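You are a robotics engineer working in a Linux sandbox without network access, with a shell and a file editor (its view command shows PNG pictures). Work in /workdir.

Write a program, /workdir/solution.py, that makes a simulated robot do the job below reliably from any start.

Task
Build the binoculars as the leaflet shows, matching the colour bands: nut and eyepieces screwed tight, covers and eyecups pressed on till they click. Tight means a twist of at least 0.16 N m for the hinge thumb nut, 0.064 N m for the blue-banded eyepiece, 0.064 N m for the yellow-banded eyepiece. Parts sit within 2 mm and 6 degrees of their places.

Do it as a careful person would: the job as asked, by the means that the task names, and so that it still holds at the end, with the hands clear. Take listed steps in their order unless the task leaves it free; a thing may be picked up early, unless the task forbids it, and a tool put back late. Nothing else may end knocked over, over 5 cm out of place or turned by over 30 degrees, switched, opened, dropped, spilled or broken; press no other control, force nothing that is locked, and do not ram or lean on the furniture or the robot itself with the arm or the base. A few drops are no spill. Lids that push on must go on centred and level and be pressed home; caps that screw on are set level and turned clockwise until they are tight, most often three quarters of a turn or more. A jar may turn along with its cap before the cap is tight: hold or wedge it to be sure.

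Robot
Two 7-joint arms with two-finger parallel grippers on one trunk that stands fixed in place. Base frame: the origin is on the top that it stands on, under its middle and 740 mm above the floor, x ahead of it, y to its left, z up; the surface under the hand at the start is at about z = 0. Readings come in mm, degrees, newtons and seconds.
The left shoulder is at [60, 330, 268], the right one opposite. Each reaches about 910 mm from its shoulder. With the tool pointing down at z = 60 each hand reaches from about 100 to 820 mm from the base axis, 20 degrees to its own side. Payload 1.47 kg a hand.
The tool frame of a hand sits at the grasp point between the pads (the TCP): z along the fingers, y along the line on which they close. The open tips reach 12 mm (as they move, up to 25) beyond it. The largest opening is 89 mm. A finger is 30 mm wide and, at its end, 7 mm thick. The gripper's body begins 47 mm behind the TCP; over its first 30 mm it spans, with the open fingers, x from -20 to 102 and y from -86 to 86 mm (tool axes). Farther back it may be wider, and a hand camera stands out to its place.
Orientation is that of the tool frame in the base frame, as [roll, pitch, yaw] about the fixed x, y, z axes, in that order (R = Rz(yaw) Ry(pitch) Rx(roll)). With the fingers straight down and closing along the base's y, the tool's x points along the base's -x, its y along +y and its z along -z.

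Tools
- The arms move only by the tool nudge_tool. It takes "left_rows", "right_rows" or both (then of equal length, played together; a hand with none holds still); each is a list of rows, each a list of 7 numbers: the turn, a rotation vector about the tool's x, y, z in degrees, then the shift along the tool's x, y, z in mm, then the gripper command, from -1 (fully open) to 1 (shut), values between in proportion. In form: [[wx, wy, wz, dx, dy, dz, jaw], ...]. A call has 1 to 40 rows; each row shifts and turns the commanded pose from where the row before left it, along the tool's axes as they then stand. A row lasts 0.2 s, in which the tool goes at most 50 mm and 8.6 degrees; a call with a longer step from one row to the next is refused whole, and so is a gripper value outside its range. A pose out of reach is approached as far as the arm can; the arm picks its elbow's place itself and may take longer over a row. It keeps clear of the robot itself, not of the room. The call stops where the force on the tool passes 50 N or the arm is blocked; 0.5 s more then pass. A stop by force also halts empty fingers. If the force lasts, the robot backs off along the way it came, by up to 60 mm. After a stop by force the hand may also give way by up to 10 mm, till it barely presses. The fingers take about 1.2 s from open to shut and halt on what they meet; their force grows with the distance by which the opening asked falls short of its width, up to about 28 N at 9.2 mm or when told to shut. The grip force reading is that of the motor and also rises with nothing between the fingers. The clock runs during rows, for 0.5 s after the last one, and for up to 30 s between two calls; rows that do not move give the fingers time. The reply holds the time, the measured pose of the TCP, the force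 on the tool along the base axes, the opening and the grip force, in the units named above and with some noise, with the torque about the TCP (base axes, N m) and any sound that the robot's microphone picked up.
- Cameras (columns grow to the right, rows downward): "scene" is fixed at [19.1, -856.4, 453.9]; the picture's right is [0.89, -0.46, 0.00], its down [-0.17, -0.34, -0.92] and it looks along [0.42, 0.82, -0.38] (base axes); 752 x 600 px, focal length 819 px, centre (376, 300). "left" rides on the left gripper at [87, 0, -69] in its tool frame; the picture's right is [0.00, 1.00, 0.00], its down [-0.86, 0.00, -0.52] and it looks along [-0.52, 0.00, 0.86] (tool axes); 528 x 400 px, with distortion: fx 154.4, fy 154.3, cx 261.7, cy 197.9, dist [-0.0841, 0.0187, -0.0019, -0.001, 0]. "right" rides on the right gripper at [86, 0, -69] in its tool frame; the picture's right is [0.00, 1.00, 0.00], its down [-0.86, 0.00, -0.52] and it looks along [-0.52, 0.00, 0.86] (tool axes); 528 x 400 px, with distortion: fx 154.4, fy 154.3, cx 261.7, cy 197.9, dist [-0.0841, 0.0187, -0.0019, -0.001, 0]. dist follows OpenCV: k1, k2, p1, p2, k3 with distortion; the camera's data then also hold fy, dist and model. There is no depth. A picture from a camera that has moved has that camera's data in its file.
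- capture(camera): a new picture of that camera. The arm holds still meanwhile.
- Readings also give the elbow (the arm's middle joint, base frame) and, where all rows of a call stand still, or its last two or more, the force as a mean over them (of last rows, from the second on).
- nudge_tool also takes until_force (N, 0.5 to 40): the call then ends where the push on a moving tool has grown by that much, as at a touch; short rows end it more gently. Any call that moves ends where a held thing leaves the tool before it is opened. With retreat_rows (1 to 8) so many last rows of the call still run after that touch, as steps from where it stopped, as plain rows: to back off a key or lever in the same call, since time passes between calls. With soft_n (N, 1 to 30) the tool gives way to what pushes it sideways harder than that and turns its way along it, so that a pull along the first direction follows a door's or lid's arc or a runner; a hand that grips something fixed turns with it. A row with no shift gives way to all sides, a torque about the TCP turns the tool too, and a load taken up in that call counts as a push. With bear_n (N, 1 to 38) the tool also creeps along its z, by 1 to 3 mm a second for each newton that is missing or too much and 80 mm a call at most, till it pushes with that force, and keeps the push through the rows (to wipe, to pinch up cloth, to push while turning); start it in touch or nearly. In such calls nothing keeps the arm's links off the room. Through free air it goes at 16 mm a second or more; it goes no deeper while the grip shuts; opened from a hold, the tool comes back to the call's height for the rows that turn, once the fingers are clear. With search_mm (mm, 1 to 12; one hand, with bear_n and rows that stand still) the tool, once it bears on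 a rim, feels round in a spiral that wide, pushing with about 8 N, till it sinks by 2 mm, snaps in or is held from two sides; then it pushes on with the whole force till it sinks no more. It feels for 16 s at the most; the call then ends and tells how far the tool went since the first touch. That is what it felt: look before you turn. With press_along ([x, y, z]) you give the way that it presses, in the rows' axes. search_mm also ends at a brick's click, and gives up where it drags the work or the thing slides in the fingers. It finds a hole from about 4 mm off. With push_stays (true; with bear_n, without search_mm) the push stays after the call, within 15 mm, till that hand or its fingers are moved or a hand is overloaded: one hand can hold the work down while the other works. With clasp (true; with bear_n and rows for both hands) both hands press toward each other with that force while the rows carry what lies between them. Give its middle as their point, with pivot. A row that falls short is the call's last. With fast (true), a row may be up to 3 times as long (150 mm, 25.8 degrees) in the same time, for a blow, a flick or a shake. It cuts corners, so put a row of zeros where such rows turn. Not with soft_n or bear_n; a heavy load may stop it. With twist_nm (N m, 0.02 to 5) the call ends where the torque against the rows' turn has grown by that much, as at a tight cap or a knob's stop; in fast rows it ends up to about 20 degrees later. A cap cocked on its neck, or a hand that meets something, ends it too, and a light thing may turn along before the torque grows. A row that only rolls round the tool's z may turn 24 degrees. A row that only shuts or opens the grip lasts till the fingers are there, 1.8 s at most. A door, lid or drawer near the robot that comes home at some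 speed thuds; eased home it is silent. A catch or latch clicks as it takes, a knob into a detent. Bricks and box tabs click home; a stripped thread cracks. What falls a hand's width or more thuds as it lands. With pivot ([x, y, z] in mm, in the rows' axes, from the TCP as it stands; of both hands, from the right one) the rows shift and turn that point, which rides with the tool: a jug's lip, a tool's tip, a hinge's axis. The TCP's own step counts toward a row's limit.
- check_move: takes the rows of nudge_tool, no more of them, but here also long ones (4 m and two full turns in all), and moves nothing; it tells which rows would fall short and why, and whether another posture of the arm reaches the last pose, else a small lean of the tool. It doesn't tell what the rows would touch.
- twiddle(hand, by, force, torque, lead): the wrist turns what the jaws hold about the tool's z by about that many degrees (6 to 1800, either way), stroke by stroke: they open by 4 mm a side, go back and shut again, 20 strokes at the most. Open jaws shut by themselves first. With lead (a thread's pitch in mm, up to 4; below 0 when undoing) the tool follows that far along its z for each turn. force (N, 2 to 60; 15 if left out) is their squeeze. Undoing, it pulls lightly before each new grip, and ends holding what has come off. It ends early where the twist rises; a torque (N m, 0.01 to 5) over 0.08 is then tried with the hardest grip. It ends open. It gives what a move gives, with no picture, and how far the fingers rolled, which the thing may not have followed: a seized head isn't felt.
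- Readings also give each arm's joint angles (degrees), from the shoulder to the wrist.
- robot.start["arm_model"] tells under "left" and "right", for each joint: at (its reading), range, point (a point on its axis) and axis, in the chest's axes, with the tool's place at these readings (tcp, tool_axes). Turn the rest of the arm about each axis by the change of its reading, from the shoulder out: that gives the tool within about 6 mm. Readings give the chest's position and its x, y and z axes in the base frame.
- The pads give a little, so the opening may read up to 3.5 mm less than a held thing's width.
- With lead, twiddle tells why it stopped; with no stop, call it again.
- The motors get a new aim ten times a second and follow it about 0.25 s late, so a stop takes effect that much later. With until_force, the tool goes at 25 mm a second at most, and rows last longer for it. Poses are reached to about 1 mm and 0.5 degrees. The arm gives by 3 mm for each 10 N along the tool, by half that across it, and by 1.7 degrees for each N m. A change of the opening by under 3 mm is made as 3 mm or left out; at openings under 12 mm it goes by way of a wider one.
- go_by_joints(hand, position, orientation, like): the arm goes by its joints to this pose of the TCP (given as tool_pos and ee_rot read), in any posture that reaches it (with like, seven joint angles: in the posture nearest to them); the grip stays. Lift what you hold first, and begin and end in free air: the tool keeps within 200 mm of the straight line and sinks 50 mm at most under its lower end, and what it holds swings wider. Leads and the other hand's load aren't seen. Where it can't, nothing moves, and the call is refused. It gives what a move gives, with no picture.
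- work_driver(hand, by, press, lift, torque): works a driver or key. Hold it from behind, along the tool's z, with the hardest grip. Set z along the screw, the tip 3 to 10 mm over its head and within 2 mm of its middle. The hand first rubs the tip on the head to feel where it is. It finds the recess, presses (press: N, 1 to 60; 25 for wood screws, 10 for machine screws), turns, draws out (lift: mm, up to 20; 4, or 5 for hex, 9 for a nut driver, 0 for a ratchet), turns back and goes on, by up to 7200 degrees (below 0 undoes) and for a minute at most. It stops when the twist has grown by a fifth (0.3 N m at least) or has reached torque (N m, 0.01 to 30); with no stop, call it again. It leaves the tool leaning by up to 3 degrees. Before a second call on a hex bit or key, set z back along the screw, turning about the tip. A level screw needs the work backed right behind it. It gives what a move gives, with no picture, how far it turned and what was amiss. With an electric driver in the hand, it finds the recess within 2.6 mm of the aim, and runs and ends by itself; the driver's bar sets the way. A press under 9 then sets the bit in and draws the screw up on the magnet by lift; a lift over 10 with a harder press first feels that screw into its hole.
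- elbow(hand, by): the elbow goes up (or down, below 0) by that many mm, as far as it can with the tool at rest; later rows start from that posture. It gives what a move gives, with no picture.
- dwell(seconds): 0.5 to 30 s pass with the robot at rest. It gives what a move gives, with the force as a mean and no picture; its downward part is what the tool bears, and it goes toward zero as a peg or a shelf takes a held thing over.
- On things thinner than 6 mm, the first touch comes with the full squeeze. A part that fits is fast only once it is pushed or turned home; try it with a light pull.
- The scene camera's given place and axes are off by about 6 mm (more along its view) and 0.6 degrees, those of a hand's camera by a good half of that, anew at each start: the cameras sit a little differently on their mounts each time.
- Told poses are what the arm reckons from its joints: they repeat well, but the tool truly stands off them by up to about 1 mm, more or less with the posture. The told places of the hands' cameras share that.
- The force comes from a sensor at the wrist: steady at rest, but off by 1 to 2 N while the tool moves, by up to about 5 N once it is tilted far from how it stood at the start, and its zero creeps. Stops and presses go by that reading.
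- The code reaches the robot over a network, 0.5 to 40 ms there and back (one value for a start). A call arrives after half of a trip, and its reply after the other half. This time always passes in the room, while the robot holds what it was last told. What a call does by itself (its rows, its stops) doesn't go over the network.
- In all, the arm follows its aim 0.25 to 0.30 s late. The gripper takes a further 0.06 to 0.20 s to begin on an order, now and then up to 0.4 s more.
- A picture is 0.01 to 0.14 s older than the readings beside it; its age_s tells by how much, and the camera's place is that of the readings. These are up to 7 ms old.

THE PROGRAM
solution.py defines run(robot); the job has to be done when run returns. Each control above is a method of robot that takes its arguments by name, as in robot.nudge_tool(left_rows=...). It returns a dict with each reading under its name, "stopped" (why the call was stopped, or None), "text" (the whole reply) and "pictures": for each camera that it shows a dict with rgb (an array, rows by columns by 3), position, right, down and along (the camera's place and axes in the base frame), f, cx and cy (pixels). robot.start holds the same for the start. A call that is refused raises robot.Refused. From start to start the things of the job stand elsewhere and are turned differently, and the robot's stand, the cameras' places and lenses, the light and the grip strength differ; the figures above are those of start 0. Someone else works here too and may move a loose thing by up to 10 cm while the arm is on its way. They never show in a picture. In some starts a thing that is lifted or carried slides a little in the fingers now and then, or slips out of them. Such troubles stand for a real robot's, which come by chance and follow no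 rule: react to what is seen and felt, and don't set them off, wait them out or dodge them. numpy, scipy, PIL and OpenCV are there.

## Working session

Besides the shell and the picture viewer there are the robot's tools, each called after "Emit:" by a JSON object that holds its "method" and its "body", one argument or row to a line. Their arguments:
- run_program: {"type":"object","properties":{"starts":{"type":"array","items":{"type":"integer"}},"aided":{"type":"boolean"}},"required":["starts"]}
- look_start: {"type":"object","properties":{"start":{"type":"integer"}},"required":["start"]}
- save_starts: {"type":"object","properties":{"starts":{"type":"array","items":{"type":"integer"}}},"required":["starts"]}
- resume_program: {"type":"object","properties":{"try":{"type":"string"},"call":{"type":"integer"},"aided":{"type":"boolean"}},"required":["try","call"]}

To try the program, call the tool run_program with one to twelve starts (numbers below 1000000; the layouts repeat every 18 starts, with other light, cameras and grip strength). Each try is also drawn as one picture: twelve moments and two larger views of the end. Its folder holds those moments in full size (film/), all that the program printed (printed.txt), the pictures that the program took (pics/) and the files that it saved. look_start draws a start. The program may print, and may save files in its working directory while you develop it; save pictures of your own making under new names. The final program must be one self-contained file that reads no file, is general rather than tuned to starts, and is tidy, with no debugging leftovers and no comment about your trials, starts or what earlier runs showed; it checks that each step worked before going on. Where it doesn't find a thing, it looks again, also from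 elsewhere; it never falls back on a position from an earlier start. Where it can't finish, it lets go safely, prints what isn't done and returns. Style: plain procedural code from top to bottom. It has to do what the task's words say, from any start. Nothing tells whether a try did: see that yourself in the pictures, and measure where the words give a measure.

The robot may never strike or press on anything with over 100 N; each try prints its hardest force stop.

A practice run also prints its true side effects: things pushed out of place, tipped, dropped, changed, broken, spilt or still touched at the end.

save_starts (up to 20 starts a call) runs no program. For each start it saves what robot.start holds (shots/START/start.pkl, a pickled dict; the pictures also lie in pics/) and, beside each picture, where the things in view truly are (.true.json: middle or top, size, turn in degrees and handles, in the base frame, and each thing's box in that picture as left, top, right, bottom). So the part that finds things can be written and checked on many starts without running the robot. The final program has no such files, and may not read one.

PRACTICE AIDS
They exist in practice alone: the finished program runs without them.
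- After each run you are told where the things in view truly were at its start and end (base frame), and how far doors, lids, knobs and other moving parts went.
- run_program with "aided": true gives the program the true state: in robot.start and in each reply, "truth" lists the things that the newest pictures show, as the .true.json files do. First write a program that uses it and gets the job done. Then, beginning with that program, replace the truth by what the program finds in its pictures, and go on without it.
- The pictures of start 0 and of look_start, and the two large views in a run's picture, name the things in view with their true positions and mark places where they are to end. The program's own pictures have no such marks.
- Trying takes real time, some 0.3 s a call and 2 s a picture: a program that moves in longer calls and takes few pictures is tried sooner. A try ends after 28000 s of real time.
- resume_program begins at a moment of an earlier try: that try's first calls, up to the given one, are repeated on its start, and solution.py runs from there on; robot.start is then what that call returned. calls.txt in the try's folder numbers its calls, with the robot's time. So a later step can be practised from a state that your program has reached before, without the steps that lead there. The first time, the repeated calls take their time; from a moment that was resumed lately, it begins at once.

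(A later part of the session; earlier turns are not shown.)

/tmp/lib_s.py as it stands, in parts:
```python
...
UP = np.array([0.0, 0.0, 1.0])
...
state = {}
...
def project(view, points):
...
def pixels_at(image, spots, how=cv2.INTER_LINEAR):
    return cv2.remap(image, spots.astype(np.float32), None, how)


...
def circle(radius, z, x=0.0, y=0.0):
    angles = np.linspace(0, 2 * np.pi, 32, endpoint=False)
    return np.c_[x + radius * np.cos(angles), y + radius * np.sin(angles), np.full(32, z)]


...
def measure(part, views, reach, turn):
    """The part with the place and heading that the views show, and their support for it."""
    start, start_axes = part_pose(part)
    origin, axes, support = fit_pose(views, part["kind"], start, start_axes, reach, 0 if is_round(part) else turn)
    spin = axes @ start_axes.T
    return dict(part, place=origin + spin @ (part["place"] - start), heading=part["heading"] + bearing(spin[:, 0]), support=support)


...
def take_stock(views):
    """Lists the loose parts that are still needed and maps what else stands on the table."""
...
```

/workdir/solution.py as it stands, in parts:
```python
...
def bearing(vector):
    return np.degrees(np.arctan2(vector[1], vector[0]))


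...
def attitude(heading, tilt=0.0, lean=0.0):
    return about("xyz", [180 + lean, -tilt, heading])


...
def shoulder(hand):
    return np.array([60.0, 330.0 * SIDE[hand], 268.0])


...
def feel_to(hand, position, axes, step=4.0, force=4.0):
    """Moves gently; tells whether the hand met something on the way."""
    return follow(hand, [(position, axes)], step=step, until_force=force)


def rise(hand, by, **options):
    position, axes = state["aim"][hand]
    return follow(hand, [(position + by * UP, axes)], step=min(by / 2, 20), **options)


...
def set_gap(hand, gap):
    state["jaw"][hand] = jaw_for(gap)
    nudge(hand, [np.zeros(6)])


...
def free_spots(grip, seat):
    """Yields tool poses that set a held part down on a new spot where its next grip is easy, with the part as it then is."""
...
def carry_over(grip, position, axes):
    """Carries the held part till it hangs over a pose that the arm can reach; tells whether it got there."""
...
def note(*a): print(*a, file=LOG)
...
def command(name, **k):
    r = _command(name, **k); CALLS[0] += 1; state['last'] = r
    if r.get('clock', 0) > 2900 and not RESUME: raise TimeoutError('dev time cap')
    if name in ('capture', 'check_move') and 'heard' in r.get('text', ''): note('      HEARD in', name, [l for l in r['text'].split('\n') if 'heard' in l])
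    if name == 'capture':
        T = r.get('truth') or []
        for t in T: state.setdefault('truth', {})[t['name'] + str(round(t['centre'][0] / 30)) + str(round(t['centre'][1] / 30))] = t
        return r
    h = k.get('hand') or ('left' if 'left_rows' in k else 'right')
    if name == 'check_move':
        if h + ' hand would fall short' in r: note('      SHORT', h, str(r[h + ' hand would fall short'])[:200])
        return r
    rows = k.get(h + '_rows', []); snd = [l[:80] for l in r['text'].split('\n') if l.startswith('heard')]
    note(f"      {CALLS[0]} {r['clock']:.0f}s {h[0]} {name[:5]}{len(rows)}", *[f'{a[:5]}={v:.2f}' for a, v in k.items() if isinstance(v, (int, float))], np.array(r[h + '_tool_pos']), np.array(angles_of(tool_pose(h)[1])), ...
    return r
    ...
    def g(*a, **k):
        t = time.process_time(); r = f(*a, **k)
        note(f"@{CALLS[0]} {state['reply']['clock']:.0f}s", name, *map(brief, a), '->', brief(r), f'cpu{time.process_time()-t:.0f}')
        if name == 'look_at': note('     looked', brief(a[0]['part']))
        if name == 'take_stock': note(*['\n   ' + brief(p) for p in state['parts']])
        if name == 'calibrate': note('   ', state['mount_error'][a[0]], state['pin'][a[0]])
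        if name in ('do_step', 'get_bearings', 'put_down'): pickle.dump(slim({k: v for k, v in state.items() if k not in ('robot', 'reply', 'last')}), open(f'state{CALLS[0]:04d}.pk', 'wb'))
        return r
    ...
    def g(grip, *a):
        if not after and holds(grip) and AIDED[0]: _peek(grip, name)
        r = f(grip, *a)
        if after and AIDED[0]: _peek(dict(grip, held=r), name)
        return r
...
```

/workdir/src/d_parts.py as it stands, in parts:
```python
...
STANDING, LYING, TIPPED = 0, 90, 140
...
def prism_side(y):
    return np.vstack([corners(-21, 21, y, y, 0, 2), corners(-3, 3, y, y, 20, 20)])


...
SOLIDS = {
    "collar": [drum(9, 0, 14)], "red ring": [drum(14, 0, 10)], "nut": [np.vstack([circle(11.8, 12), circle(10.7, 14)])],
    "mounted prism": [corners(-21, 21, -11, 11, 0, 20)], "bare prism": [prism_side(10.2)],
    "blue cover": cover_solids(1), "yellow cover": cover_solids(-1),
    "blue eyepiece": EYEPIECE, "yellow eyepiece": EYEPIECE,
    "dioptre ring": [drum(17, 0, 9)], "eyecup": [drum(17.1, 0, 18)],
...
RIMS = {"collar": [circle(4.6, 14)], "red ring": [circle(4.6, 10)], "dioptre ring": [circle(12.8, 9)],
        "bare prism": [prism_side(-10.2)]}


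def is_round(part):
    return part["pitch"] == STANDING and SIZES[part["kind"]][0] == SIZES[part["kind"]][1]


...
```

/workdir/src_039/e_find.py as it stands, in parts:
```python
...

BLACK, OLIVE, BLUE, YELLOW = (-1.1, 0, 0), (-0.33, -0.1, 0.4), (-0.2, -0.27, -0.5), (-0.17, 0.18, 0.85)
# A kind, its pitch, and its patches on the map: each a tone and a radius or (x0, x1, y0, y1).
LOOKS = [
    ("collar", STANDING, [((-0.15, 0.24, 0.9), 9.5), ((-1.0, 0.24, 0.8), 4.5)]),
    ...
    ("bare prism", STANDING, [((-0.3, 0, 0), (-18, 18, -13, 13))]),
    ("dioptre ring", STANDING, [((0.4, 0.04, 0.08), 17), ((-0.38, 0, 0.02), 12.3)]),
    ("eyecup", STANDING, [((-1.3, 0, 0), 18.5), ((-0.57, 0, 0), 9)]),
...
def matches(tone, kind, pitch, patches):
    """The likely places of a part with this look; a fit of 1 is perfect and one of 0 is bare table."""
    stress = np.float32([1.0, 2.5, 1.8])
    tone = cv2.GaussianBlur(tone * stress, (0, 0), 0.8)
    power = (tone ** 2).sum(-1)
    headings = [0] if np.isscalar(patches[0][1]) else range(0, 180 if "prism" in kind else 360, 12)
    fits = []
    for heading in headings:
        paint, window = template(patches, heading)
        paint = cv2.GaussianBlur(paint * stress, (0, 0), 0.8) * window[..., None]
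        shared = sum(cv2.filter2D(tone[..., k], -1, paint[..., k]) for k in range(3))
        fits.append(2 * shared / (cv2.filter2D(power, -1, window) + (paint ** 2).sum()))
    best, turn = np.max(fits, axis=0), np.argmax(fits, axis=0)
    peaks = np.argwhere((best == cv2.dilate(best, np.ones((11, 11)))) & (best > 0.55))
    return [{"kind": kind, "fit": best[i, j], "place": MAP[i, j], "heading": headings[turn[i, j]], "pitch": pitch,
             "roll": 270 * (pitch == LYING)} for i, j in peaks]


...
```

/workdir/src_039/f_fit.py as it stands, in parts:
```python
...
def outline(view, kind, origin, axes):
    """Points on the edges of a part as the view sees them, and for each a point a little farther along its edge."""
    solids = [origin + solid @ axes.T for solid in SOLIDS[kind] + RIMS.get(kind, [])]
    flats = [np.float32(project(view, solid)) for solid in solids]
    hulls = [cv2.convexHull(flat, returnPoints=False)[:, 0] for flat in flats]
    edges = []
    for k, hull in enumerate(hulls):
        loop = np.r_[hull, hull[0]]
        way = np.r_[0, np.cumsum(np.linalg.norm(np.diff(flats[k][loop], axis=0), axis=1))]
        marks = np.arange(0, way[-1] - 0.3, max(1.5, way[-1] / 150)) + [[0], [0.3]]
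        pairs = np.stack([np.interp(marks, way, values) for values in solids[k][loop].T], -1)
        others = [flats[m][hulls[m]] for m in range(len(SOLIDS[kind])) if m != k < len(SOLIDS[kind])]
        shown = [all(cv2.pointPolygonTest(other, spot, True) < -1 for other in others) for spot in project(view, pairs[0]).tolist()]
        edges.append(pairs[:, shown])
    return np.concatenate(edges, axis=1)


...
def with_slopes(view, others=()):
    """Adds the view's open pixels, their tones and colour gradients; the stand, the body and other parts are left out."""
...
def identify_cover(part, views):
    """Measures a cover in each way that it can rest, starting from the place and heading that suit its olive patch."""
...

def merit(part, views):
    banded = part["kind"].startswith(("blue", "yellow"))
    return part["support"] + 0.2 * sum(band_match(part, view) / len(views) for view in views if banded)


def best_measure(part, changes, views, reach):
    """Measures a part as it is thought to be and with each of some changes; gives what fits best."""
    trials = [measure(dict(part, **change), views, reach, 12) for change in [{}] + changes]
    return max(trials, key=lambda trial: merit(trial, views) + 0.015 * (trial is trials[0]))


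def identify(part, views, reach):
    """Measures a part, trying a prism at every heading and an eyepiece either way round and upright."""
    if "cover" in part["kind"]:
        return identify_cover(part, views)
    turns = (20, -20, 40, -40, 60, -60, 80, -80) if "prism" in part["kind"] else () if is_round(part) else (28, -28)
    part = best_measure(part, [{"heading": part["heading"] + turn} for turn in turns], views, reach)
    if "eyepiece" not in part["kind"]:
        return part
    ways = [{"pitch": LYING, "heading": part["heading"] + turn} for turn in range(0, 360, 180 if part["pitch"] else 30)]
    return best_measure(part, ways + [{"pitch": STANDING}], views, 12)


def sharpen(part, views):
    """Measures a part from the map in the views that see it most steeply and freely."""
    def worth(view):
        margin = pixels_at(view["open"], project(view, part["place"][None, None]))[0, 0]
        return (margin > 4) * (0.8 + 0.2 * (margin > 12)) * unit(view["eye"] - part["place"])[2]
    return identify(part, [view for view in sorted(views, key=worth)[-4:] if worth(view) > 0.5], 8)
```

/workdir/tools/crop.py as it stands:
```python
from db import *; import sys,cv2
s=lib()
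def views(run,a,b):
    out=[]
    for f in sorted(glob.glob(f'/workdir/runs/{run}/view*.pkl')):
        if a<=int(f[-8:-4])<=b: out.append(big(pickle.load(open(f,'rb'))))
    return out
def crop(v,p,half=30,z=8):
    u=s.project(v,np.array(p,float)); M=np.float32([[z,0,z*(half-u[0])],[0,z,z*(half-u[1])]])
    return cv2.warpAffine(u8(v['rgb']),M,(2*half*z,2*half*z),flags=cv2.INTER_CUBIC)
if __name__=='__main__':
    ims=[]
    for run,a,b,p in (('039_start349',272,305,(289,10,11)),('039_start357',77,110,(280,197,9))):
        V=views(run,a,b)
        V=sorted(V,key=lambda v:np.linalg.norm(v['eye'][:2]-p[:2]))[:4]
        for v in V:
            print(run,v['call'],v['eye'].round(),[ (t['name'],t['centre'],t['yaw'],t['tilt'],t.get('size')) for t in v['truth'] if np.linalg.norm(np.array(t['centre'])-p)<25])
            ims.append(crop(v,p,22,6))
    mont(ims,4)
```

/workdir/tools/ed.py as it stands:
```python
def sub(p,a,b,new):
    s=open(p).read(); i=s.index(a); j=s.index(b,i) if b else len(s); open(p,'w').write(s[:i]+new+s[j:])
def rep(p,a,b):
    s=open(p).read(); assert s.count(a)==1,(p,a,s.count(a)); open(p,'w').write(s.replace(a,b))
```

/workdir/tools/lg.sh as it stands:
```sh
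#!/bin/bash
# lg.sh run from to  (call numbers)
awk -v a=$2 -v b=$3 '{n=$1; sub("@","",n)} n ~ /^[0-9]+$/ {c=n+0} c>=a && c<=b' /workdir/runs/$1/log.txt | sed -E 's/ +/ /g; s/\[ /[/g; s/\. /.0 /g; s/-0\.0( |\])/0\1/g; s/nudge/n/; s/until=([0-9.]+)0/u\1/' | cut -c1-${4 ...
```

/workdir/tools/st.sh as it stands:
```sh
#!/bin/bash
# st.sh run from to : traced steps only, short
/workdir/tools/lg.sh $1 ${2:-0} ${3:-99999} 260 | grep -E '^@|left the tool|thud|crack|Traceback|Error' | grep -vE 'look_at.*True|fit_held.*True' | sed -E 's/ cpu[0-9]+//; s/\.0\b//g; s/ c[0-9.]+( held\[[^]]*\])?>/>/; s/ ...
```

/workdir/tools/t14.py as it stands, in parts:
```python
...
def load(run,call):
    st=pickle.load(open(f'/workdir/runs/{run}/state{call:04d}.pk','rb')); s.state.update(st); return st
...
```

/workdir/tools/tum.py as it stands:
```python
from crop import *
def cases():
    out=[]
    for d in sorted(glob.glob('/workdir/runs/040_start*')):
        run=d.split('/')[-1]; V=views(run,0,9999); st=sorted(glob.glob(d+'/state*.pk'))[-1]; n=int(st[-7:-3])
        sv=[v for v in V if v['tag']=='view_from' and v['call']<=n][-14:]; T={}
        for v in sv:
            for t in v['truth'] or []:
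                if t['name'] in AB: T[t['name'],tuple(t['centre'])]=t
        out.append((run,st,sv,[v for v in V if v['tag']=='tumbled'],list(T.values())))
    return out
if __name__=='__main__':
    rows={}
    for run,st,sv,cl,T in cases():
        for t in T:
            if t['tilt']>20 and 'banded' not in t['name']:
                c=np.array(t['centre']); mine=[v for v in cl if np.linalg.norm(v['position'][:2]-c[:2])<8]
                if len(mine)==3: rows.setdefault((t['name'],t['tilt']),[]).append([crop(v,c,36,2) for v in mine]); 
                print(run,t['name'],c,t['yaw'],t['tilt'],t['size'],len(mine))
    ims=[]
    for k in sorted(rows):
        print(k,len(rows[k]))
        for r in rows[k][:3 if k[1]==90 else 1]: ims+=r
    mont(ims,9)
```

View /workdir/v/a.png

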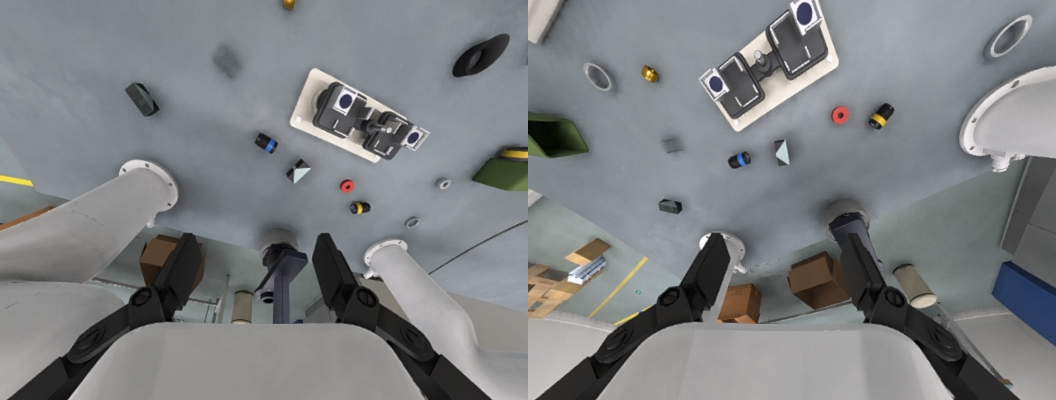

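```bash
cd /workdir; cat > /tmp/e1.py <<'E'
import sys; sys.path.insert(0,'/workdir/tools')
from ed import *
rep('src/e_find.py','''BLACK, OLIVE, BLUE, YELLOW = (-1.1, 0, 0), (-0.33, -0.1, 0.4), (-0.2, -0.27, -0.5), (-0.17, 0.18, 0.85)
''','''BLACK, OLIVE, BLUE, YELLOW = (-1.1, 0, 0), (-0.33, -0.1, 0.4), (-0.2, -0.27, -0.5), (-0.17, 0.18, 0.85)
FROSTED = (0.36, -0.07, 0)
''')
rep('src/e_find.py','''    ("dioptre ring", STANDING,''','''    ("mounted prism", LYING, [((-0.5, 0.03, 0.05), (-11, 9, -22, 22)), (FROSTED, (4, 11, -19, 19)), (FROSTED, (-3, 6, -13, 13)),
                              (FROSTED, (-10, 0, -6, 6))]),
    ("bare prism", LYING, [(FROSTED, (-11, -4, -19, 19)), (FROSTED, (-6, 3, -13, 13)), (FROSTED, (0, 10, -6, 6))]),
    ("dioptre ring", STANDING,''')
rep('src/e_find.py','''range(0, 180 if "prism" in kind else 360, 12)''','''range(0, 180 if "prism" in kind and not pitch else 360, 12)''')
rep('src/d_parts.py','''        "bare prism": [prism_side(-10.2)]}
''','''        "bare prism": [prism_side(-10.2)]}
LYING_RIMS = {"mounted prism": [prism_side(-11) * [1, 1, -1] + 20 * UP]}
''')
rep('src/f_fit.py','''    solids = [origin + solid @ axes.T for solid in SOLIDS[kind] + RIMS.get(kind, [])]''',
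'''    rims = (RIMS if axes[2, 2] > 0.5 else LYING_RIMS).get(kind, [])
    solids = [origin + solid @ axes.T for solid in SOLIDS[kind] + rims]''')
rep('src/d_parts.py','''"bare prism": [prism_side(10.2)],''','''"bare prism": [prism_side(-10.2)],''')
rep('src/d_parts.py','''        "bare prism": [prism_side(-10.2)]}
L''','''        "bare prism": [prism_side(10.2)]}
L''')
sub('src/f_fit.py','def identify(part','def sharpen','''def identify(part, views, reach):
    """Measures a part, trying a prism at every heading, and an eyepiece or the collar both upright and on its side."""
    if "cover" in part["kind"]:
        return identify_cover(part, views)
    turns = (20, -20, 40, -40, 60, -60, 80, -80, 180) if "prism" in part["kind"] else () if is_round(part) else (28, -28)
    part = best_measure(part, [{"heading": part["heading"] + turn} for turn in turns], views, reach)
    if "eyepiece" not in part["kind"] and part["kind"] != "collar":
        return part
    ways = [{"pitch": LYING, "heading": part["heading"] + turn} for turn in range(0, 360, 180 if part["pitch"] else 30)]
    return best_measure(part, ways + [{"pitch": STANDING}], views, 12)


''')
E
python3 /tmp/e1.py; cd tools; cat > t18.py <<'E'
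from tum import *
C=cases(); pickle.dump(0,open('/tmp/x','wb'))
for run,st,sv,cl,T in C:
    s.state.update(pickle.load(open(st,'rb'))); s.take_stock(sv); out=[]
    for p in s.state['parts']:
        if p['kind'].startswith(('blue','yellow')): continue
        t=min([t for t in T if AB[t['name']]==p['kind']],key=lambda t:np.linalg.norm(t['centre'][:2]-p['place'][:2]),default=None)
        e=np.linalg.norm(t['centre'][:2]-p['place'][:2]) if t else -1
        if p['pitch'] or t and (t['tilt']>20 or e>4) or p['fit']<0.7:
            mine=[s.identify(p,[s.with_slopes(v)],20) for v in cl if np.linalg.norm(v['position'][:2]-p['place'][:2])<12]
            print(run[-3:],p['kind'],p['place'][:2].round(),'p',p['pitch'],'h%.0f fit%.2f sup%.2f e%.0f'%(p['heading']%360,p['fit'],p['support'],e),t and (t['tilt'],t['yaw']),'|',*['p%d h%.0f %.2f e%.1f,'%(m['pitch'],m['heading']%360,m['support'],np.linalg.norm(t['centre'][:2]-m['place'][:2])) for m in mine])
    print(run[-3:],len(s.state['parts']))
E
python3 t18.py
```

```text
360 collar [408. 303.] p 90 h296 fit0.96 sup0.67 e0 (90, 27.0) | p90 h297 0.61 e1.1, p90 h294 0.64 e0.9, p90 h298 0.70 e0.5,
360 bare prism [283. 193.] p 90 h330 fit0.93 sup0.78 e0 (90, 60.0) | p90 h330 0.77 e0.4, p90 h330 0.75 e0.5, p90 h330 0.79 e0.3,
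360 mounted prism [205. 192.] p 90 h254 fit0.87 sup0.71 e0 (90, -16.0) | p90 h254 0.67 e0.6, p90 h254 0.69 e0.6, p90 h254 0.71 e1.4,
360 15
361 collar [413. 159.] p 90 h101 fit0.96 sup0.67 e-1 None |
361 mounted prism [204.  46.] p 90 h249 fit0.88 sup0.75 e-1 None |
361 15
362 collar [441. 234.] p 90 h323 fit0.96 sup0.66 e1 (90, 53.0) | p90 h323 0.61 e0.6, p90 h324 0.68 e0.9, p90 h324 0.67 e0.2,
362 bare prism [193. -74.] p 90 h11 fit0.89 sup0.76 e0 (90, -78.0) | p90 h11 0.71 e1.8, p90 h11 0.77 e1.1, p90 h11 0.74 e1.2,
362 mounted prism [465. 358.] p 90 h184 fit0.88 sup0.69 e1 (90, 94.0) | p90 h183 0.71 e0.9, p90 h184 0.75 e0.6, p90 h184 0.77 e0.5,
362 mounted prism [206.  48.] p 90 h248 fit0.87 sup0.73 e1 (90, 159.0) | p90 h249 0.71 e0.3, p90 h249 0.73 e0.4, p90 h250 0.72 e0.9,
362 15
364 collar [400. 222.] p 0 h0 fit0.96 sup0.63 e1 (90, 113.0) | p90 h201 0.58 e1.2, p90 h204 0.65 e0.5, p90 h19 0.67 e0.8,
364 mounted prism [ 160. -134.] p 90 h100 fit0.87 sup0.70 e0 (90, -168.0) | p90 h102 0.66 e0.7, p90 h102 0.68 e0.7, p90 h101 0.69 e0.6,
364 bare prism [ 498. -433.] p 0 h352 fit0.80 sup0.32 e3 (180, 174.0) | p0 h356 0.39 e10.6, p0 h354 0.38 e28.2, p0 h284 0.47 e32.4,
364 15
365 collar [ 433. -410.] p 0 h0 fit0.96 sup0.64 e0 (90, 93.0) | p0 h0 0.59 e0.9, p90 h3 0.68 e0.4, p90 h1 0.64 e0.3,
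365 bare prism [ 125. -109.] p 90 h193 fit0.89 sup0.78 e0 (90, 103.0) | p90 h193 0.66 e0.5, p90 h193 0.79 e0.1, p90 h192 0.78 e0.7,
365 mounted prism [467. 300.] p 90 h175 fit0.85 sup0.69 e0 (90, -95.0) | p90 h175 0.71 e0.8, p90 h175 0.75 e0.5, p90 h175 0.76 e0.4,
365 nut [ 431. -236.] p 0 h0 fit0.78 sup0.70 e1 (180, -71.0) | p0 h0 0.87 e0.9, p0 h0 0.80 e0.5, p0 h0 0.87 e0.8,
365 mounted prism [526. 178.] p 90 h160 fit0.76 sup0.66 e1 (90, 72.0) | p90 h161 0.73 e0.5, p90 h161 0.76 e0.1, p90 h161 0.77 e0.5,
365 15
366 collar [441. 307.] p 90 h147 fit0.96 sup0.62 e-1 None |
366 mounted prism [388. -48.] p 90 h220 fit0.87 sup0.69 e-1 None |
366 15
369 bare prism [230.  -6.] p 90 h20 fit0.89 sup0.77 e-1 None |
369 mounted prism [ 183. -132.] p 90 h104 fit0.87 sup0.69 e-1 None |
369 14
370 collar [206.  30.] p 0 h0 fit0.96 sup0.63 e1 (90, 154.0) | p0 h0 0.53 e1.5, p90 h60 0.57 e0.2, p0 h0 0.55 e0.4,
370 mounted prism [164. 106.] p 90 h255 fit0.86 sup0.68 e0 (90, 166.0) | p90 h257 0.66 e0.3, p90 h256 0.67 e0.3, p90 h257 0.65 e1.2,
370 mounted prism [ 161. -194.] p 90 h99 fit0.85 sup0.64 e0 (90, 9.0) | p90 h99 0.60 e0.5, p90 h100 0.65 e0.1, p90 h99 0.58 e0.7,
370 15
```

```bash
cd /workdir/tools; cat > t19.py <<'E'
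from tum import *
def contrast(p,v):
    o=p['place']; pts=np.vstack([s.circle(1.5,14),s.circle(7,14)])+o
    L=s.pixels_at(v['tones'],s.project(v,pts[None]))[0][:,0]; return L[:32].mean()-L[32:].mean()
st=[]
for d in sorted(glob.glob('/workdir/runs/03[679]_start*'))+sorted(glob.glob('/workdir/runs/040*')):
    run=d.split('/')[-1]; s.state.update(big(pickle.load(open(sorted(glob.glob(d+'/state*.pk'))[0],'rb'))))
    for v in views(run,58,75):
        if v['tag']=='look_at' and v['grip']['part']['kind']=='collar':
            v=s.with_slopes(v); p=s.measure(v['grip']['part'],[v],20,0); l=max(s.measure(dict(p,pitch=90,heading=h),[v],12,12)['support'] for h in range(0,180,30))
            st.append((contrast(p,v),p['support'],l))
st=np.array(st); print(len(st),'standing: contrast',np.sort(st[:,0])[[0,len(st)//2,-3,-2,-1]],'sup',st[:,1].min(),'sup-lying',np.sort(st[:,1]-st[:,2])[[0,1,2,len(st)//2]])
for run,f,sv,cl,T in cases():
    s.state.update(pickle.load(open(f,'rb')))
    for t in T:
        if t['name']=='hinge collar':
            p=dict(kind='collar',place=np.array(t['centre'])*[1,1,0],pitch=0,roll=0,heading=0)
            print(run,np.array([contrast(s.measure(p,[s.with_slopes(v)],12,0),v) for v in cl if np.linalg.norm(v['position'][:2]-p['place'][:2])<12]))
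E
python3 t19.py
```

```text
22 standing: contrast [-2.1  -1.34 -1.09 -1.05 -0.99] sup 0.5740328582840716 sup-lying [0.06 0.06 0.07 0.08]
040_start360 [0.25 0.3  0.62]
040_start362 [0.5  0.29 0.52]
040_start364 [0.29 0.44 0.53]
040_start365 [0.76 0.39 0.71]
040_start370 [0.39 0.42 0.5 ]
```

```bash
cd /workdir; cat > /tmp/e1.py <<'E'
import sys; sys.path.insert(0,'/workdir/tools')
from ed import *
sub('src/f_fit.py','def merit(part','def best_measure','''def hole_match(part, view):
    """Tells whether the collar shows a dark hole from above just if it is thought to stand."""
    rings = part["place"] + np.stack([circle(1.5, 14), circle(7, 14)])
    hole, rim = pixels_at(view["tones"], project(view, rings))[..., 0].mean(1)
    return (hole < rim - 0.4) == (part["pitch"] == STANDING)


def merit(part, views):
    match = band_match if part["kind"].startswith(("blue", "yellow")) else hole_match if part["kind"] == "collar" else None
    return part["support"] + 0.2 * sum(match(part, view) / len(views) for view in views if match)


''')
E
python3 /tmp/e1.py; cat > tools/x_sab.py <<'E'

_fit_held = fit_held; SAB = set()
def fit_held(g, seat, entry):
    kind, hand = g['part']['kind'], g['hand']
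    if kind in ('collar', 'mounted prism', 'bare prism') and kind not in SAB:
        SAB.add(kind); spot = next(free_spots(g, seat), None)
        if spot:
            tilt, lean = (0, 50) if kind == 'bare prism' else (52, 0)
            ax = attitude(bearing(spot[0] - shoulder(hand)), tilt, lean); pos = spot[2]['place'] + (45 + 25 * (lean != 0)) * UP
            if carry_over(g, pos, ax):
                feel_to(hand, pos, ax, step=10); set_gap(hand, g['gap'] + 15); rise(hand, 60); note('@%d SABOTAGE' % CALLS[0], kind)
                return False
    return _fit_held(g, seat, entry)
E
./mk.sh; sed -i 's/> 2900 and/> 3400 and/' solution.py; cat tools/x_sab.py >> solution.py
```

```text
1706 solution.py
```

Emit:
{"method": "run_program", "body": {
  "starts": [368,371,372,373,374,375,376,377],
  "aided": true
}}

```text
start 368: the program ran to its end; ended at 2346 s after 1195 calls; force stops 0; side effects: none; picture: runs/041_start368/film.png
truly, at the start (base frame, mm): hinge collar middle [241.0, 367.0, 7.0], turned 144.0 degrees; red hinge ring middle [228.0, -17.0, 5.0], turned -30.0 degrees; mounted prism middle [113.0, 17.0, 10.0], turned 27.0 degrees; bare prism middle [121.0, 166.0, 10.0], turned -69.0 degrees; dioptre ring middle [310.0, 278.0, 5.0], turned -80.0 degrees; mounted prism middle [304.0, 106.0, 10.0], turned 13.0 degrees; bare prism middle [351.0, 197.0, 10.0], turned -46.0 degrees; dioptre ring middle [335.0, -171.0, 5.0], turned -19.0 degrees; hinge thumb nut middle [282.0, -240.0, 7.0], turned -151.0 degrees; blue-banded prism cover middle [206.0, 471.0, 29.0], turned 151.0 degrees; blue-banded eyepiece middle [284.0, 12.0, 12.0], turned -74.0 degrees; rubber eyecup middle [120.0, 81.0, 9.0], turned -80.0 degrees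; yellow-banded prism cover middle [138.0, -167.0, 29.0], turned -15.0 degrees; yellow-banded eyepiece middle [292.0, -82.0, 12.0], turned 119.0 degrees; rubber eyecup middle [258.0, -177.0, 9.0], turned -108.0 degrees; binocular leaflet middle [506.0, 33.0, 133.0], turned -93.0 degrees
truly, at the end (base frame, mm): red hinge ring middle [216.0, 100.0, 91.0], turned 30.0 degrees; dioptre ring middle [206.0, 64.0, 134.0], turned 12.0 degrees; dioptre ring middle [205.0, 136.0, 134.0], turned -81.0 degrees; hinge thumb nut middle [216.0, 100.0, 103.0], turned -140.0 degrees; blue-banded prism cover middle [216.0, 146.0, 94.0], turned -90.0 degrees; blue-banded eyepiece middle [205.0, 136.0, 128.0], turned -175.0 degrees; rubber eyecup middle [205.0, 64.0, 149.0], turned 166.0 degrees; yellow-banded prism cover middle [216.0, 54.0, 94.0], turned -90.0 degrees; yellow-banded eyepiece middle [205.0, 64.0, 127.0], turned 172.0 degrees; rubber eyecup middle [205.0, 136.0, 149.0], turned 144.0 degrees; ribbed grip ring middle [255.0, -840.0, 13.0], turned -90.0 degrees; sealed lens paper pack middle [560.0, -720.0, 23.0], turned -85.0 degrees
The binoculars are built.

start 371: the program ran to its end; ended at 2128 s after 1070 calls; force stops 0; side effects: none; picture: runs/041_start371/film.png
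truly, at the start (base frame, mm): hinge collar middle [339.0, 98.0, 7.0], turned 178.0 degrees; red hinge ring middle [231.0, -319.0, 5.0], turned 1.0 degrees; mounted prism middle [254.0, 182.0, 10.0], turned -36.0 degrees; bare prism middle [48.0, 103.0, 10.0], turned 39.0 degrees; dioptre ring middle [317.0, 330.0, 5.0], turned 166.0 degrees; mounted prism middle [151.0, -51.0, 10.0], turned 74.0 degrees; bare prism middle [229.0, -457.0, 10.0], turned -47.0 degrees; dioptre ring middle [365.0, -415.0, 5.0], turned 144.0 degrees; hinge thumb nut middle [428.0, -90.0, 7.0], turned 127.0 degrees; blue-banded prism cover middle [448.0, 250.0, 29.0], turned 141.0 degrees; blue-banded eyepiece middle [167.0, 12.0, 12.0], turned -54.0 degrees; rubber eyecup middle [235.0, 82.0, 9.0], turned 172.0 degrees; yellow-banded prism cover middle [329.0, -234.0, 29.0], turned 72.0 degrees; yellow-banded eyepiece middle [342.0, 20.0, 12.0], turned 113.0 degrees; rubber eyecup middle [114.0, -131.0, 9.0], turned 178.0 degrees; binocular body middle [266.0, -50.0, 57.0], turned -90.0 degrees
truly, at the end (base frame, mm): red hinge ring middle [266.0, -50.0, 91.0], turned 41.0 degrees; dioptre ring middle [255.0, -86.0, 134.0], turned 33.0 degrees; dioptre ring middle [255.0, -14.0, 133.0], turned -123.0 degrees; hinge thumb nut middle [266.0, -50.0, 103.0], turned 160.0 degrees; blue-banded prism cover middle [266.0, -4.0, 94.0], turned -90.0 degrees; blue-banded eyepiece middle [255.0, -14.0, 127.0], turned -56.0 degrees; rubber eyecup middle [255.0, -86.0, 149.0], turned 49.0 degrees; yellow-banded prism cover middle [266.0, -96.0, 94.0], turned -90.0 degrees; yellow-banded eyepiece middle [255.0, -86.0, 127.0], turned -180.0 degrees; rubber eyecup middle [255.0, -14.0, 149.0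], turned 164.0 degrees; ribbed grip ring middle [305.0, -990.0, 13.0], turned -90.0 degrees
The binoculars are built.

start 372: the program ran to its end; ended at 1941 s after 1022 calls; force stops 1, the hardest at 50 N; side effects: none; picture: runs/041_start372/film.png
truly, at the start (base frame, mm): hinge collar middle [467.0, 139.0, 7.0], turned 158.0 degrees; red hinge ring middle [447.0, -157.0, 5.0], turned 110.0 degrees; mounted prism middle [309.0, 291.0, 10.0], turned 89.0 degrees; bare prism middle [189.0, 261.0, 10.0], turned 160.0 degrees; dioptre ring middle [192.0, 162.0, 5.0], turned 144.0 degrees; mounted prism middle [121.0, 68.0, 10.0], turned 84.0 degrees; bare prism middle [372.0, -55.0, 10.0], turned -77.0 degrees; dioptre ring middle [114.0, -59.0, 5.0], turned -81.0 degrees; hinge thumb nut middle [398.0, 82.0, 7.0], turned -118.0 degrees; blue-banded prism cover middle [341.0, 478.0, 29.0], turned 103.0 degrees; blue-banded eyepiece middle [487.0, 489.0, 12.0], turned 157.0 degrees; rubber eyecup middle [462.0, 264.0, 9.0], turned -2.0 degrees; yellow-banded prism cover middle [180.0, -201.0, 29.0], turned -1.0 degrees; yellow-banded eyepiece middle [501.0, -77.0, 12.0], turned 105.0 degrees; rubber eyecup middle [299.0, -90.0, 9.0], turned 150.0 degrees; binocular leaflet middle [629.0, 182.0, 133.0], turned -86.0 degrees
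truly, at the end (base frame, mm): red hinge ring middle [316.0, 150.0, 91.0], turned -95.0 degrees; dioptre ring middle [305.0, 185.0, 134.0], turned 39.0 degrees; dioptre ring middle [305.0, 114.0, 134.0], turned 40.0 degrees; hinge thumb nut middle [316.0, 150.0, 103.0], turned -11.0 degrees; blue-banded prism cover middle [316.0, 196.0, 94.0], turned -90.0 degrees; blue-banded eyepiece middle [305.0, 186.0, 128.0], turned -166.0 degrees; rubber eyecup middle [305.0, 114.0, 149.0], turned -121.0 degrees; yellow-banded prism cover middle [316.0, 104.0, 94.0], turned -90.0 degrees; yellow-banded eyepiece middle [305.0, 114.0, 128.0], turned -86.0 degrees; rubber eyecup middle [305.0, 186.0, 149.0], turned -44.0 degrees; ribbed grip ring middle [355.0, -790.0, 13.0], turned -90.0 degrees
The binoculars are built.

start 373: the program ran to its end; ended at 1767 s after 952 calls; force stops 0; side effects: none; picture: runs/041_start373/film.png
truly, at the start (base frame, mm): hinge collar middle [505.0, 243.0, 7.0], turned -115.0 degrees; red hinge ring middle [473.0, 198.0, 5.0], turned 173.0 degrees; mounted prism middle [368.0, 176.0, 10.0], turned 95.0 degrees; bare prism middle [202.0, 162.0, 10.0], turned -153.0 degrees; dioptre ring middle [286.0, 171.0, 5.0], turned -118.0 degrees; mounted prism middle [219.0, 59.0, 10.0], turned -4.0 degrees; bare prism middle [383.0, -175.0, 10.0], turned -79.0 degrees; dioptre ring middle [240.0, -48.0, 5.0], turned -43.0 degrees; hinge thumb nut middle [214.0, -133.0, 7.0], turned 114.0 degrees; blue-banded prism cover middle [432.0, 82.0, 29.0], turned 64.0 degrees; blue-banded eyepiece middle [581.0, 266.0, 12.0], turned -9.0 degrees; rubber eyecup middle [258.0, 370.0, 9.0], turned 155.0 degrees; yellow-banded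 prism cover middle [461.0, -235.0, 29.0], turned -2.0 degrees; yellow-banded eyepiece middle [454.0, -52.0, 12.0], turned 96.0 degrees; rubber eyecup middle [95.0, -123.0, 9.0], turned 28.0 degrees; binocular body middle [316.0, 50.0, 57.0], turned -90.0 degrees
truly, at the end (base frame, mm): red hinge ring middle [316.0, 51.0, 91.0], turned 172.0 degrees; dioptre ring middle [305.0, 14.0, 134.0], turned 161.0 degrees; dioptre ring middle [305.0, 86.0, 134.0], turned 62.0 degrees; hinge thumb nut middle [316.0, 50.0, 103.0], turned -150.0 degrees; blue-banded prism cover middle [316.0, 96.0, 94.0], turned -90.0 degrees; blue-banded eyepiece middle [305.0, 86.0, 128.0], turned 56.0 degrees; rubber eyecup middle [304.0, 14.0, 149.0], turned 36.0 degrees; yellow-banded prism cover middle [316.0, 4.0, 94.0], turned -89.0 degrees; yellow-banded eyepiece middle [304.0, 14.0, 128.0], turned -121.0 degrees; rubber eyecup middle [305.0, 86.0, 149.0], turned 146.0 degrees; ribbed grip ring middle [355.0, -890.0, 13.0], turned -90.0 degrees
The binoculars are built.

start 374: the program ran to its end; ended at 1886 s after 850 calls; force stops 0; side effects: none; picture: runs/041_start374/film.png
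truly, at the start (base frame, mm): hinge collar middle [391.0, 148.0, 7.0], turned -24.0 degrees; red hinge ring middle [403.0, -181.0, 5.0], turned 150.0 degrees; mounted prism middle [301.0, 224.0, 10.0], turned -94.0 degrees; bare prism middle [344.0, 329.0, 10.0], turned 34.0 degrees; dioptre ring middle [196.0, 56.0, 5.0], turned 152.0 degrees; mounted prism middle [391.0, 39.0, 10.0], turned 173.0 degrees; bare prism middle [374.0, 98.0, 10.0], turned -82.0 degrees; dioptre ring middle [534.0, -214.0, 5.0], turned 179.0 degrees; hinge thumb nut middle [467.0, -96.0, 7.0], turned 168.0 degrees; blue-banded prism cover middle [256.0, 411.0, 29.0], turned -49.0 degrees; blue-banded eyepiece middle [460.0, 235.0, 12.0], turned 75.0 degrees; yellow-banded prism cover middle [206.0, -36.0, 29.0], turned -51.0 degrees; yellow-banded eyepiece middle [385.0, -67.0, 12.0], turned 147.0 degrees; rubber eyecup middle [455.0, 125.0, 9.0], turned 51.0 degrees; binocular leaflet middle [620.0, 35.0, 133.0], turned -87.0 degrees; sealed swab pack middle [665.0, 450.0, 25.0], turned -82.0 degrees
truly, at the end (base frame, mm): hinge collar middle [316.0, 50.0, 79.0], turned -127.0 degrees; red hinge ring middle [316.0, 50.0, 91.0], turned -122.0 degrees; mounted prism middle [315.0, 86.0, 73.0], turned 0.0 degrees; bare prism middle [325.0, 97.0, 93.0], turned 90.0 degrees; dioptre ring middle [196.0, 56.0, 5.0], turned 152.0 degrees; mounted prism middle [315.0, 14.0, 73.0], turned -180.0 degrees; bare prism middle [376.0, 112.0, 10.0], turned -90.0 degrees; dioptre ring middle [534.0, -214.0, 5.0], turned 179.0 degrees; hinge thumb nut middle [316.0, 50.0, 103.0], turned -141.0 degrees; blue-banded prism cover middle [256.0, 411.0, 29.0], turned -49.0 degrees; blue-banded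 eyepiece middle [460.0, 235.0, 12.0], turned 75.0 degrees; rubber eyecup middle [149.0, 168.0, 9.0], turned -43.0 degrees; yellow-banded prism cover middle [206.0, -36.0, 29.0], turned -51.0 degrees; yellow-banded eyepiece middle [385.0, -67.0, 12.0], turned 147.0 degrees; rubber eyecup middle [455.0, 125.0, 9.0], turned 51.0 degrees; ribbed grip ring middle [355.0, -890.0, 13.0], turned -90.0 degrees
Not done: bare prism not fitted, blue cover not fitted, yellow cover not fitted, blue eyepiece not fitted, yellow eyepiece not fitted, dioptre ring not fitted, dioptre ring not fitted, eyecup not fitted, eyecup not fitted

start 375: the program ran to its end; ended at 2552 s after 1250 calls; force stops 0; side effects: none; picture: runs/041_start375/film.png
truly, at the start (base frame, mm): hinge collar middle [240.0, 219.0, 7.0], turned -105.0 degrees; red hinge ring middle [120.0, 154.0, 5.0], turned 21.0 degrees; mounted prism middle [190.0, 62.0, 10.0], turned -37.0 degrees; bare prism middle [339.0, 93.0, 10.0], turned 34.0 degrees; dioptre ring middle [115.0, 254.0, 5.0], turned -51.0 degrees; mounted prism middle [103.0, -8.0, 10.0], turned -49.0 degrees; bare prism middle [298.0, -111.0, 10.0], turned 10.0 degrees; dioptre ring middle [379.0, -179.0, 5.0], turned 86.0 degrees; hinge thumb nut middle [163.0, -70.0, 7.0], turned 126.0 degrees; blue-banded prism cover middle [334.0, 382.0, 29.0], turned -68.0 degrees; blue-banded eyepiece middle [179.0, -14.0, 12.0], turned -36.0 degrees; rubber eyecup middle [343.0, 186.0, 9.0], turned 142.0 degrees; yellow-banded prism cover middle [376.0, -26.0, 29.0], turned 37.0 degrees; yellow-banded eyepiece middle [309.0, -175.0, 12.0], turned -31.0 degrees; rubber eyecup middle [410.0, 86.0, 9.0], turned -149.0 degrees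; binocular leaflet middle [577.0, 111.0, 133.0], turned -84.0 degrees
truly, at the end (base frame, mm): red hinge ring middle [266.0, 49.0, 91.0], turned 96.0 degrees; dioptre ring middle [115.0, 254.0, 5.0], turned -51.0 degrees; dioptre ring middle [255.0, 85.0, 134.0], turned 131.0 degrees; hinge thumb nut middle [266.0, 49.0, 103.0], turned 155.0 degrees; blue-banded prism cover middle [266.0, 95.0, 94.0], turned -90.0 degrees; blue-banded eyepiece middle [255.0, 85.0, 128.0], turned -172.0 degrees; rubber eyecup middle [343.0, 186.0, 9.0], turned 142.0 degrees; yellow-banded prism cover middle [266.0, 3.0, 94.0], turned -90.0 degrees; yellow-banded eyepiece middle [255.0, 13.0, 128.0], turned 119.0 degrees; rubber eyecup middle [410.0, 86.0, 9.0], turned -149.0 degrees; ribbed grip ring middle [305.0, -890.0, 13.0], turned -90.0 degrees; sealed lens paper pack middle [610.0, -770.0, 23.0], turned -85.0 degrees
Not done: dioptre ring not fitted, eyecup not fitted, eyecup not fitted

start 376: the program ran to its end; ended at 2651 s after 1326 calls; force stops 0; side effects: none; picture: runs/041_start376/film.png
truly, at the start (base frame, mm): hinge collar middle [171.0, 252.0, 7.0], turned 169.0 degrees; red hinge ring middle [326.0, 270.0, 5.0], turned 132.0 degrees; mounted prism middle [409.0, 56.0, 10.0], turned -140.0 degrees; bare prism middle [240.0, 230.0, 10.0], turned -2.0 degrees; dioptre ring middle [143.0, 44.0, 5.0], turned -125.0 degrees; mounted prism middle [309.0, -119.0, 10.0], turned 3.0 degrees; bare prism middle [365.0, 123.0, 10.0], turned -148.0 degrees; dioptre ring middle [263.0, -17.0, 5.0], turned 121.0 degrees; hinge thumb nut middle [96.0, -114.0, 7.0], turned -95.0 degrees; blue-banded prism cover middle [99.0, 209.0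, 29.0], turned 176.0 degrees; blue-banded eyepiece middle [185.0, 367.0, 12.0], turned -61.0 degrees; rubber eyecup middle [378.0, 339.0, 9.0], turned -52.0 degrees; yellow-banded prism cover middle [202.0, -279.0, 29.0], turned 78.0 degrees; yellow-banded eyepiece middle [368.0, -1.0, 12.0], turned 169.0 degrees; rubber eyecup middle [401.0, -162.0, 9.0], turned 106.0 degrees; binocular leaflet middle [585.0, 97.0, 133.0], turned -94.0 degrees
truly, at the end (base frame, mm): red hinge ring middle [265.0, 100.0, 91.0], turned -169.0 degrees; dioptre ring middle [255.0, 136.0, 134.0], turned -125.0 degrees; dioptre ring middle [255.0, 64.0, 134.0], turned 3.0 degrees; hinge thumb nut middle [265.0, 100.0, 103.0], turned -135.0 degrees; blue-banded prism cover middle [265.0, 146.0, 94.0], turned -90.0 degrees; blue-banded eyepiece middle [254.0, 136.0, 128.0], turned 102.0 degrees; rubber eyecup middle [255.0, 64.0, 149.0], turned -168.0 degrees; yellow-banded prism cover middle [266.0, 54.0, 94.0], turned -90.0 degrees; yellow-banded eyepiece middle [255.0, 64.0, 128.0], turned 170.0 degrees; rubber eyecup middle [254.0, 136.0, 149.0], turned 107.0 degrees; ribbed grip ring middle [305.0, -840.0, 13.0], turned -90.0 degrees; sealed lens paper pack middle [610.0, -720.0, 23.0], turned -85.0 degrees
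The binoculars are built.

start 377: the program ran to its end; ended at 2026 s after 917 calls; force stops 0; side effects: none; picture: runs/041_start377/film.png
truly, at the start (base frame, mm): hinge collar middle [260.0, -54.0, 7.0], turned -160.0 degrees; red hinge ring middle [349.0, 187.0, 5.0], turned 149.0 degrees; mounted prism middle [173.0, -13.0, 10.0], turned -12.0 degrees; bare prism middle [412.0, 164.0, 10.0], turned 62.0 degrees; dioptre ring middle [425.0, -50.0, 5.0], turned 116.0 degrees; mounted prism middle [279.0, -117.0, 10.0], turned 161.0 degrees; bare prism middle [446.0, -195.0, 10.0], turned 106.0 degrees; dioptre ring middle [464.0, -312.0, 5.0], turned 124.0 degrees; hinge thumb nut middle [472.0, 22.0, 7.0], turned -45.0 degrees; blue-banded prism cover middle [553.0, 347.0, 29.0], turned -129.0 degrees; blue-banded eyepiece middle [248.0, 210.0, 12.0], turned 147.0 degrees; rubber eyecup middle [403.0, 397.0, 9.0], turned -133.0 degrees; yellow-banded prism cover middle [315.0, -331.0, 29.0], turned -90.0 degrees; yellow-banded eyepiece middle [200.0, 65.0, 12.0], turned -41.0 degrees; rubber eyecup middle [414.0, 91.0, 9.0], turned -52.0 degrees; binocular body middle [316.0, 50.0, 57.0], turned -90.0 degrees
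truly, at the end (base frame, mm): 
Not done: bare prism not fitted, blue cover not fitted, yellow cover not fitted, blue eyepiece not fitted, yellow eyepiece not fitted, dioptre ring not fitted, dioptre ring not fitted, eyecup not fitted, eyecup not fitted
```

```bash
cd /workdir; for s in 368 371 372 373 374 375 376 377; do echo "== $s: $(grep -c SABOT runs/041_start$s/log.txt) sabotages; turns:" $(grep 'choose_grip.* turn \(collar\|mounted\|bare\)' runs/041_start$s/log.txt | sed 's/.* turn //;s/ \[.*//' | uniq -c | tr -s ' \n' ' '); done; tools/st.sh 041_start374 380 900 140 | grep -v 'get_clear\|push\|press_home' | head -40
```

```text
== 368: 2 sabotages; turns: 1 mounted prism 1 bare prism
== 371: 3 sabotages; turns: 2 collar 1 mounted prism
== 372: 3 sabotages; turns: 1 collar 1 mounted prism
== 373: 2 sabotages; turns: 1 collar
== 374: 3 sabotages; turns: 1 collar 1 bare prism
== 375: 3 sabotages; turns: 1 collar 1 mounted prism 1 bare prism
== 376: 3 sabotages; turns: 1 collar 1 bare prism
== 377: 3 sabotages; turns: 1 collar 1 mounted prism 1 bare prism
@388 796s take -> True
@396 810s put_down -> True
@397 810s choose <left seat mounted prism [460 400.] -170 spec[90 0 0 10.5 -6 ]>
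@407 824s take -> True
@416 844s feel_in -> True
@424 854s touch_top left mounted prism [-1.2 -35.8 63 ] -> 0.34
@425 856s do_step mounted prism [-1.2 -35.8 63 ] 89 -> True
@429 864s choose <right seat bare prism [343.9 328.5] 30 spec[0 0 0 7 0]>
@440 888s take -> True
@446 SABOTAGE bare prism
@485 980s take_stock [14] -> None
@489 1011s choose <left move bare prism [386.8 -166.5] 110 spec[180 0 0 5 0]>
@499 1032s take -> True
@507 1045s put_down -> True
@510 1053s choose <left turn bare prism [300 -160.] 171 spec[0 -30 0 1.5 6 ]>
@520 1073s take -> True
@528 1090s put_down -> True
@533 1104s choose <left seat bare prism [280 -300.] -131 spec[180 0 0 7 0]>
@544 1126s take -> True
@550 1138s feel_in -> True
@558 1147s touch_top left bare prism [9 45.8 83 ] -> 0.14
@559 1148s do_step bare prism [9 45.8 83 ] 88 -> True
@560 1148s choose <left shove bare prism [376.9 99.9] 95 spec[270 0 0 11 95]>
@563 1155s look_at -> False
@598 1222s take_stock [14] -> None
@598 1222s choose None
@635 1318s take_stock [14] -> None
@640 1349s choose <right shove bare prism [376.9 99.5] 93 spec[270 0 0 11 93]>
@644 1359s choose <right shove bare prism [377.6 110.8] 91 spec[270 0 0 11 90]>
@651 1372s shove <right shove bare prism [377.6 122.4] 90 spec[270 0 0 11 90]> -> False
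@689 1455s take_stock [14] -> None
@689 1455s choose None
@725 1546s take_stock [14] -> None
@732 1580s choose <right shove bare prism [378.4 111.3] 93 spec[270 0 0 11 93]>
@735 1590s look_at -> False
@772 1671s take_stock [14] -> None
@772 1671s choose None
@809 1762s take_stock [14] -> None
@809 1762s choose None
@846 1854s take_stock [14] -> None
```

```bash
cd /workdir; tools/st.sh 041_start377 400 950 140 | grep -v 'get_clear\|push\|press_home' | head -40
```

```text
@400 831s take_stock [14] -> None
@404 862s choose <right turn mounted prism [163.9 -72 ] 105 spec[0 -30 0 1.5 6 ]>
@414 879s take -> True
@422 894s put_down -> True
@425 900s choose <right seat mounted prism [460 20.] -19 spec[90 0 0 10.5 6 ]>
@435 916s take -> True
@444 938s feel_in -> True
@452 949s touch_top right mounted prism [-1.2 35.8 63 ] -> 0.21
@453 951s do_step mounted prism [-1.2 35.8 63 ] 89 -> True
@458 962s choose <left seat mounted prism [279.7 -116 ] 161 spec[90 0 0 10.5 -6 ]>
@468 979s take -> True
@477 998s feel_in -> True
@485 1009s touch_top left mounted prism [-1.2 -35.8 63 ] -> 0.33
@486 1010s do_step mounted prism [-1.2 -35.8 63 ] 89 -> True
@490 1020s choose <left seat bare prism [412.3 163.7] 63 spec[0 0 0 7 0]>
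@500 1037s take -> True
@506 SABOTAGE bare prism
@542 1119s take_stock [14] -> None
@546 1150s choose <right seat bare prism [446.6 -195.1] 105 spec[180 0 0 7 0]>
@556 1167s take -> True
@562 1180s feel_in -> True
@570 1189s touch_top right bare prism [9 45.8 83 ] -> 0.31
@571 1190s do_step bare prism [9 45.8 83 ] 88 -> True
@576 1201s choose <left turn bare prism [448.5 275.4] 75 spec[0 -30 0 1.5 6 ]>
@586 1220s take -> True
 589 1224s l n20 [469.1 333.6 95.9] [58.8 -12.7 -0.2] STOP stopped in row 6 (left hand): the held thing left the tool; the comman
@589 1224s put_down -> False
@627 1308s take_stock [14] -> None
@632 1337s choose <left seat bare prism [462.1 302.8] 145 spec[180 0 0 7 0]>
@636 1343s choose <left seat bare prism [452.5 297.6] 154 spec[180 0 0 7 0]>
@642 1352s take -> False
@677 1424s take_stock [14] -> None
@682 1454s choose <left move bare prism [54.7 418.9] -48 spec[0 60 -20 1.5 -7 ]>
@685 1462s choose None
@721 1537s take_stock [14] -> None
@721 1537s choose None
@757 1629s take_stock [14] -> None
@761 1656s choose <left seat bare prism [461.3 303.4] 143 spec[0 0 0 7 0]>
@765 1662s choose <left seat bare prism [452.3 297.8] 152 spec[0 0 0 7 0]>
@769 1669s choose <left seat bare prism [459.5 306.5] 178 spec[180 0 0 7 0]>
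```

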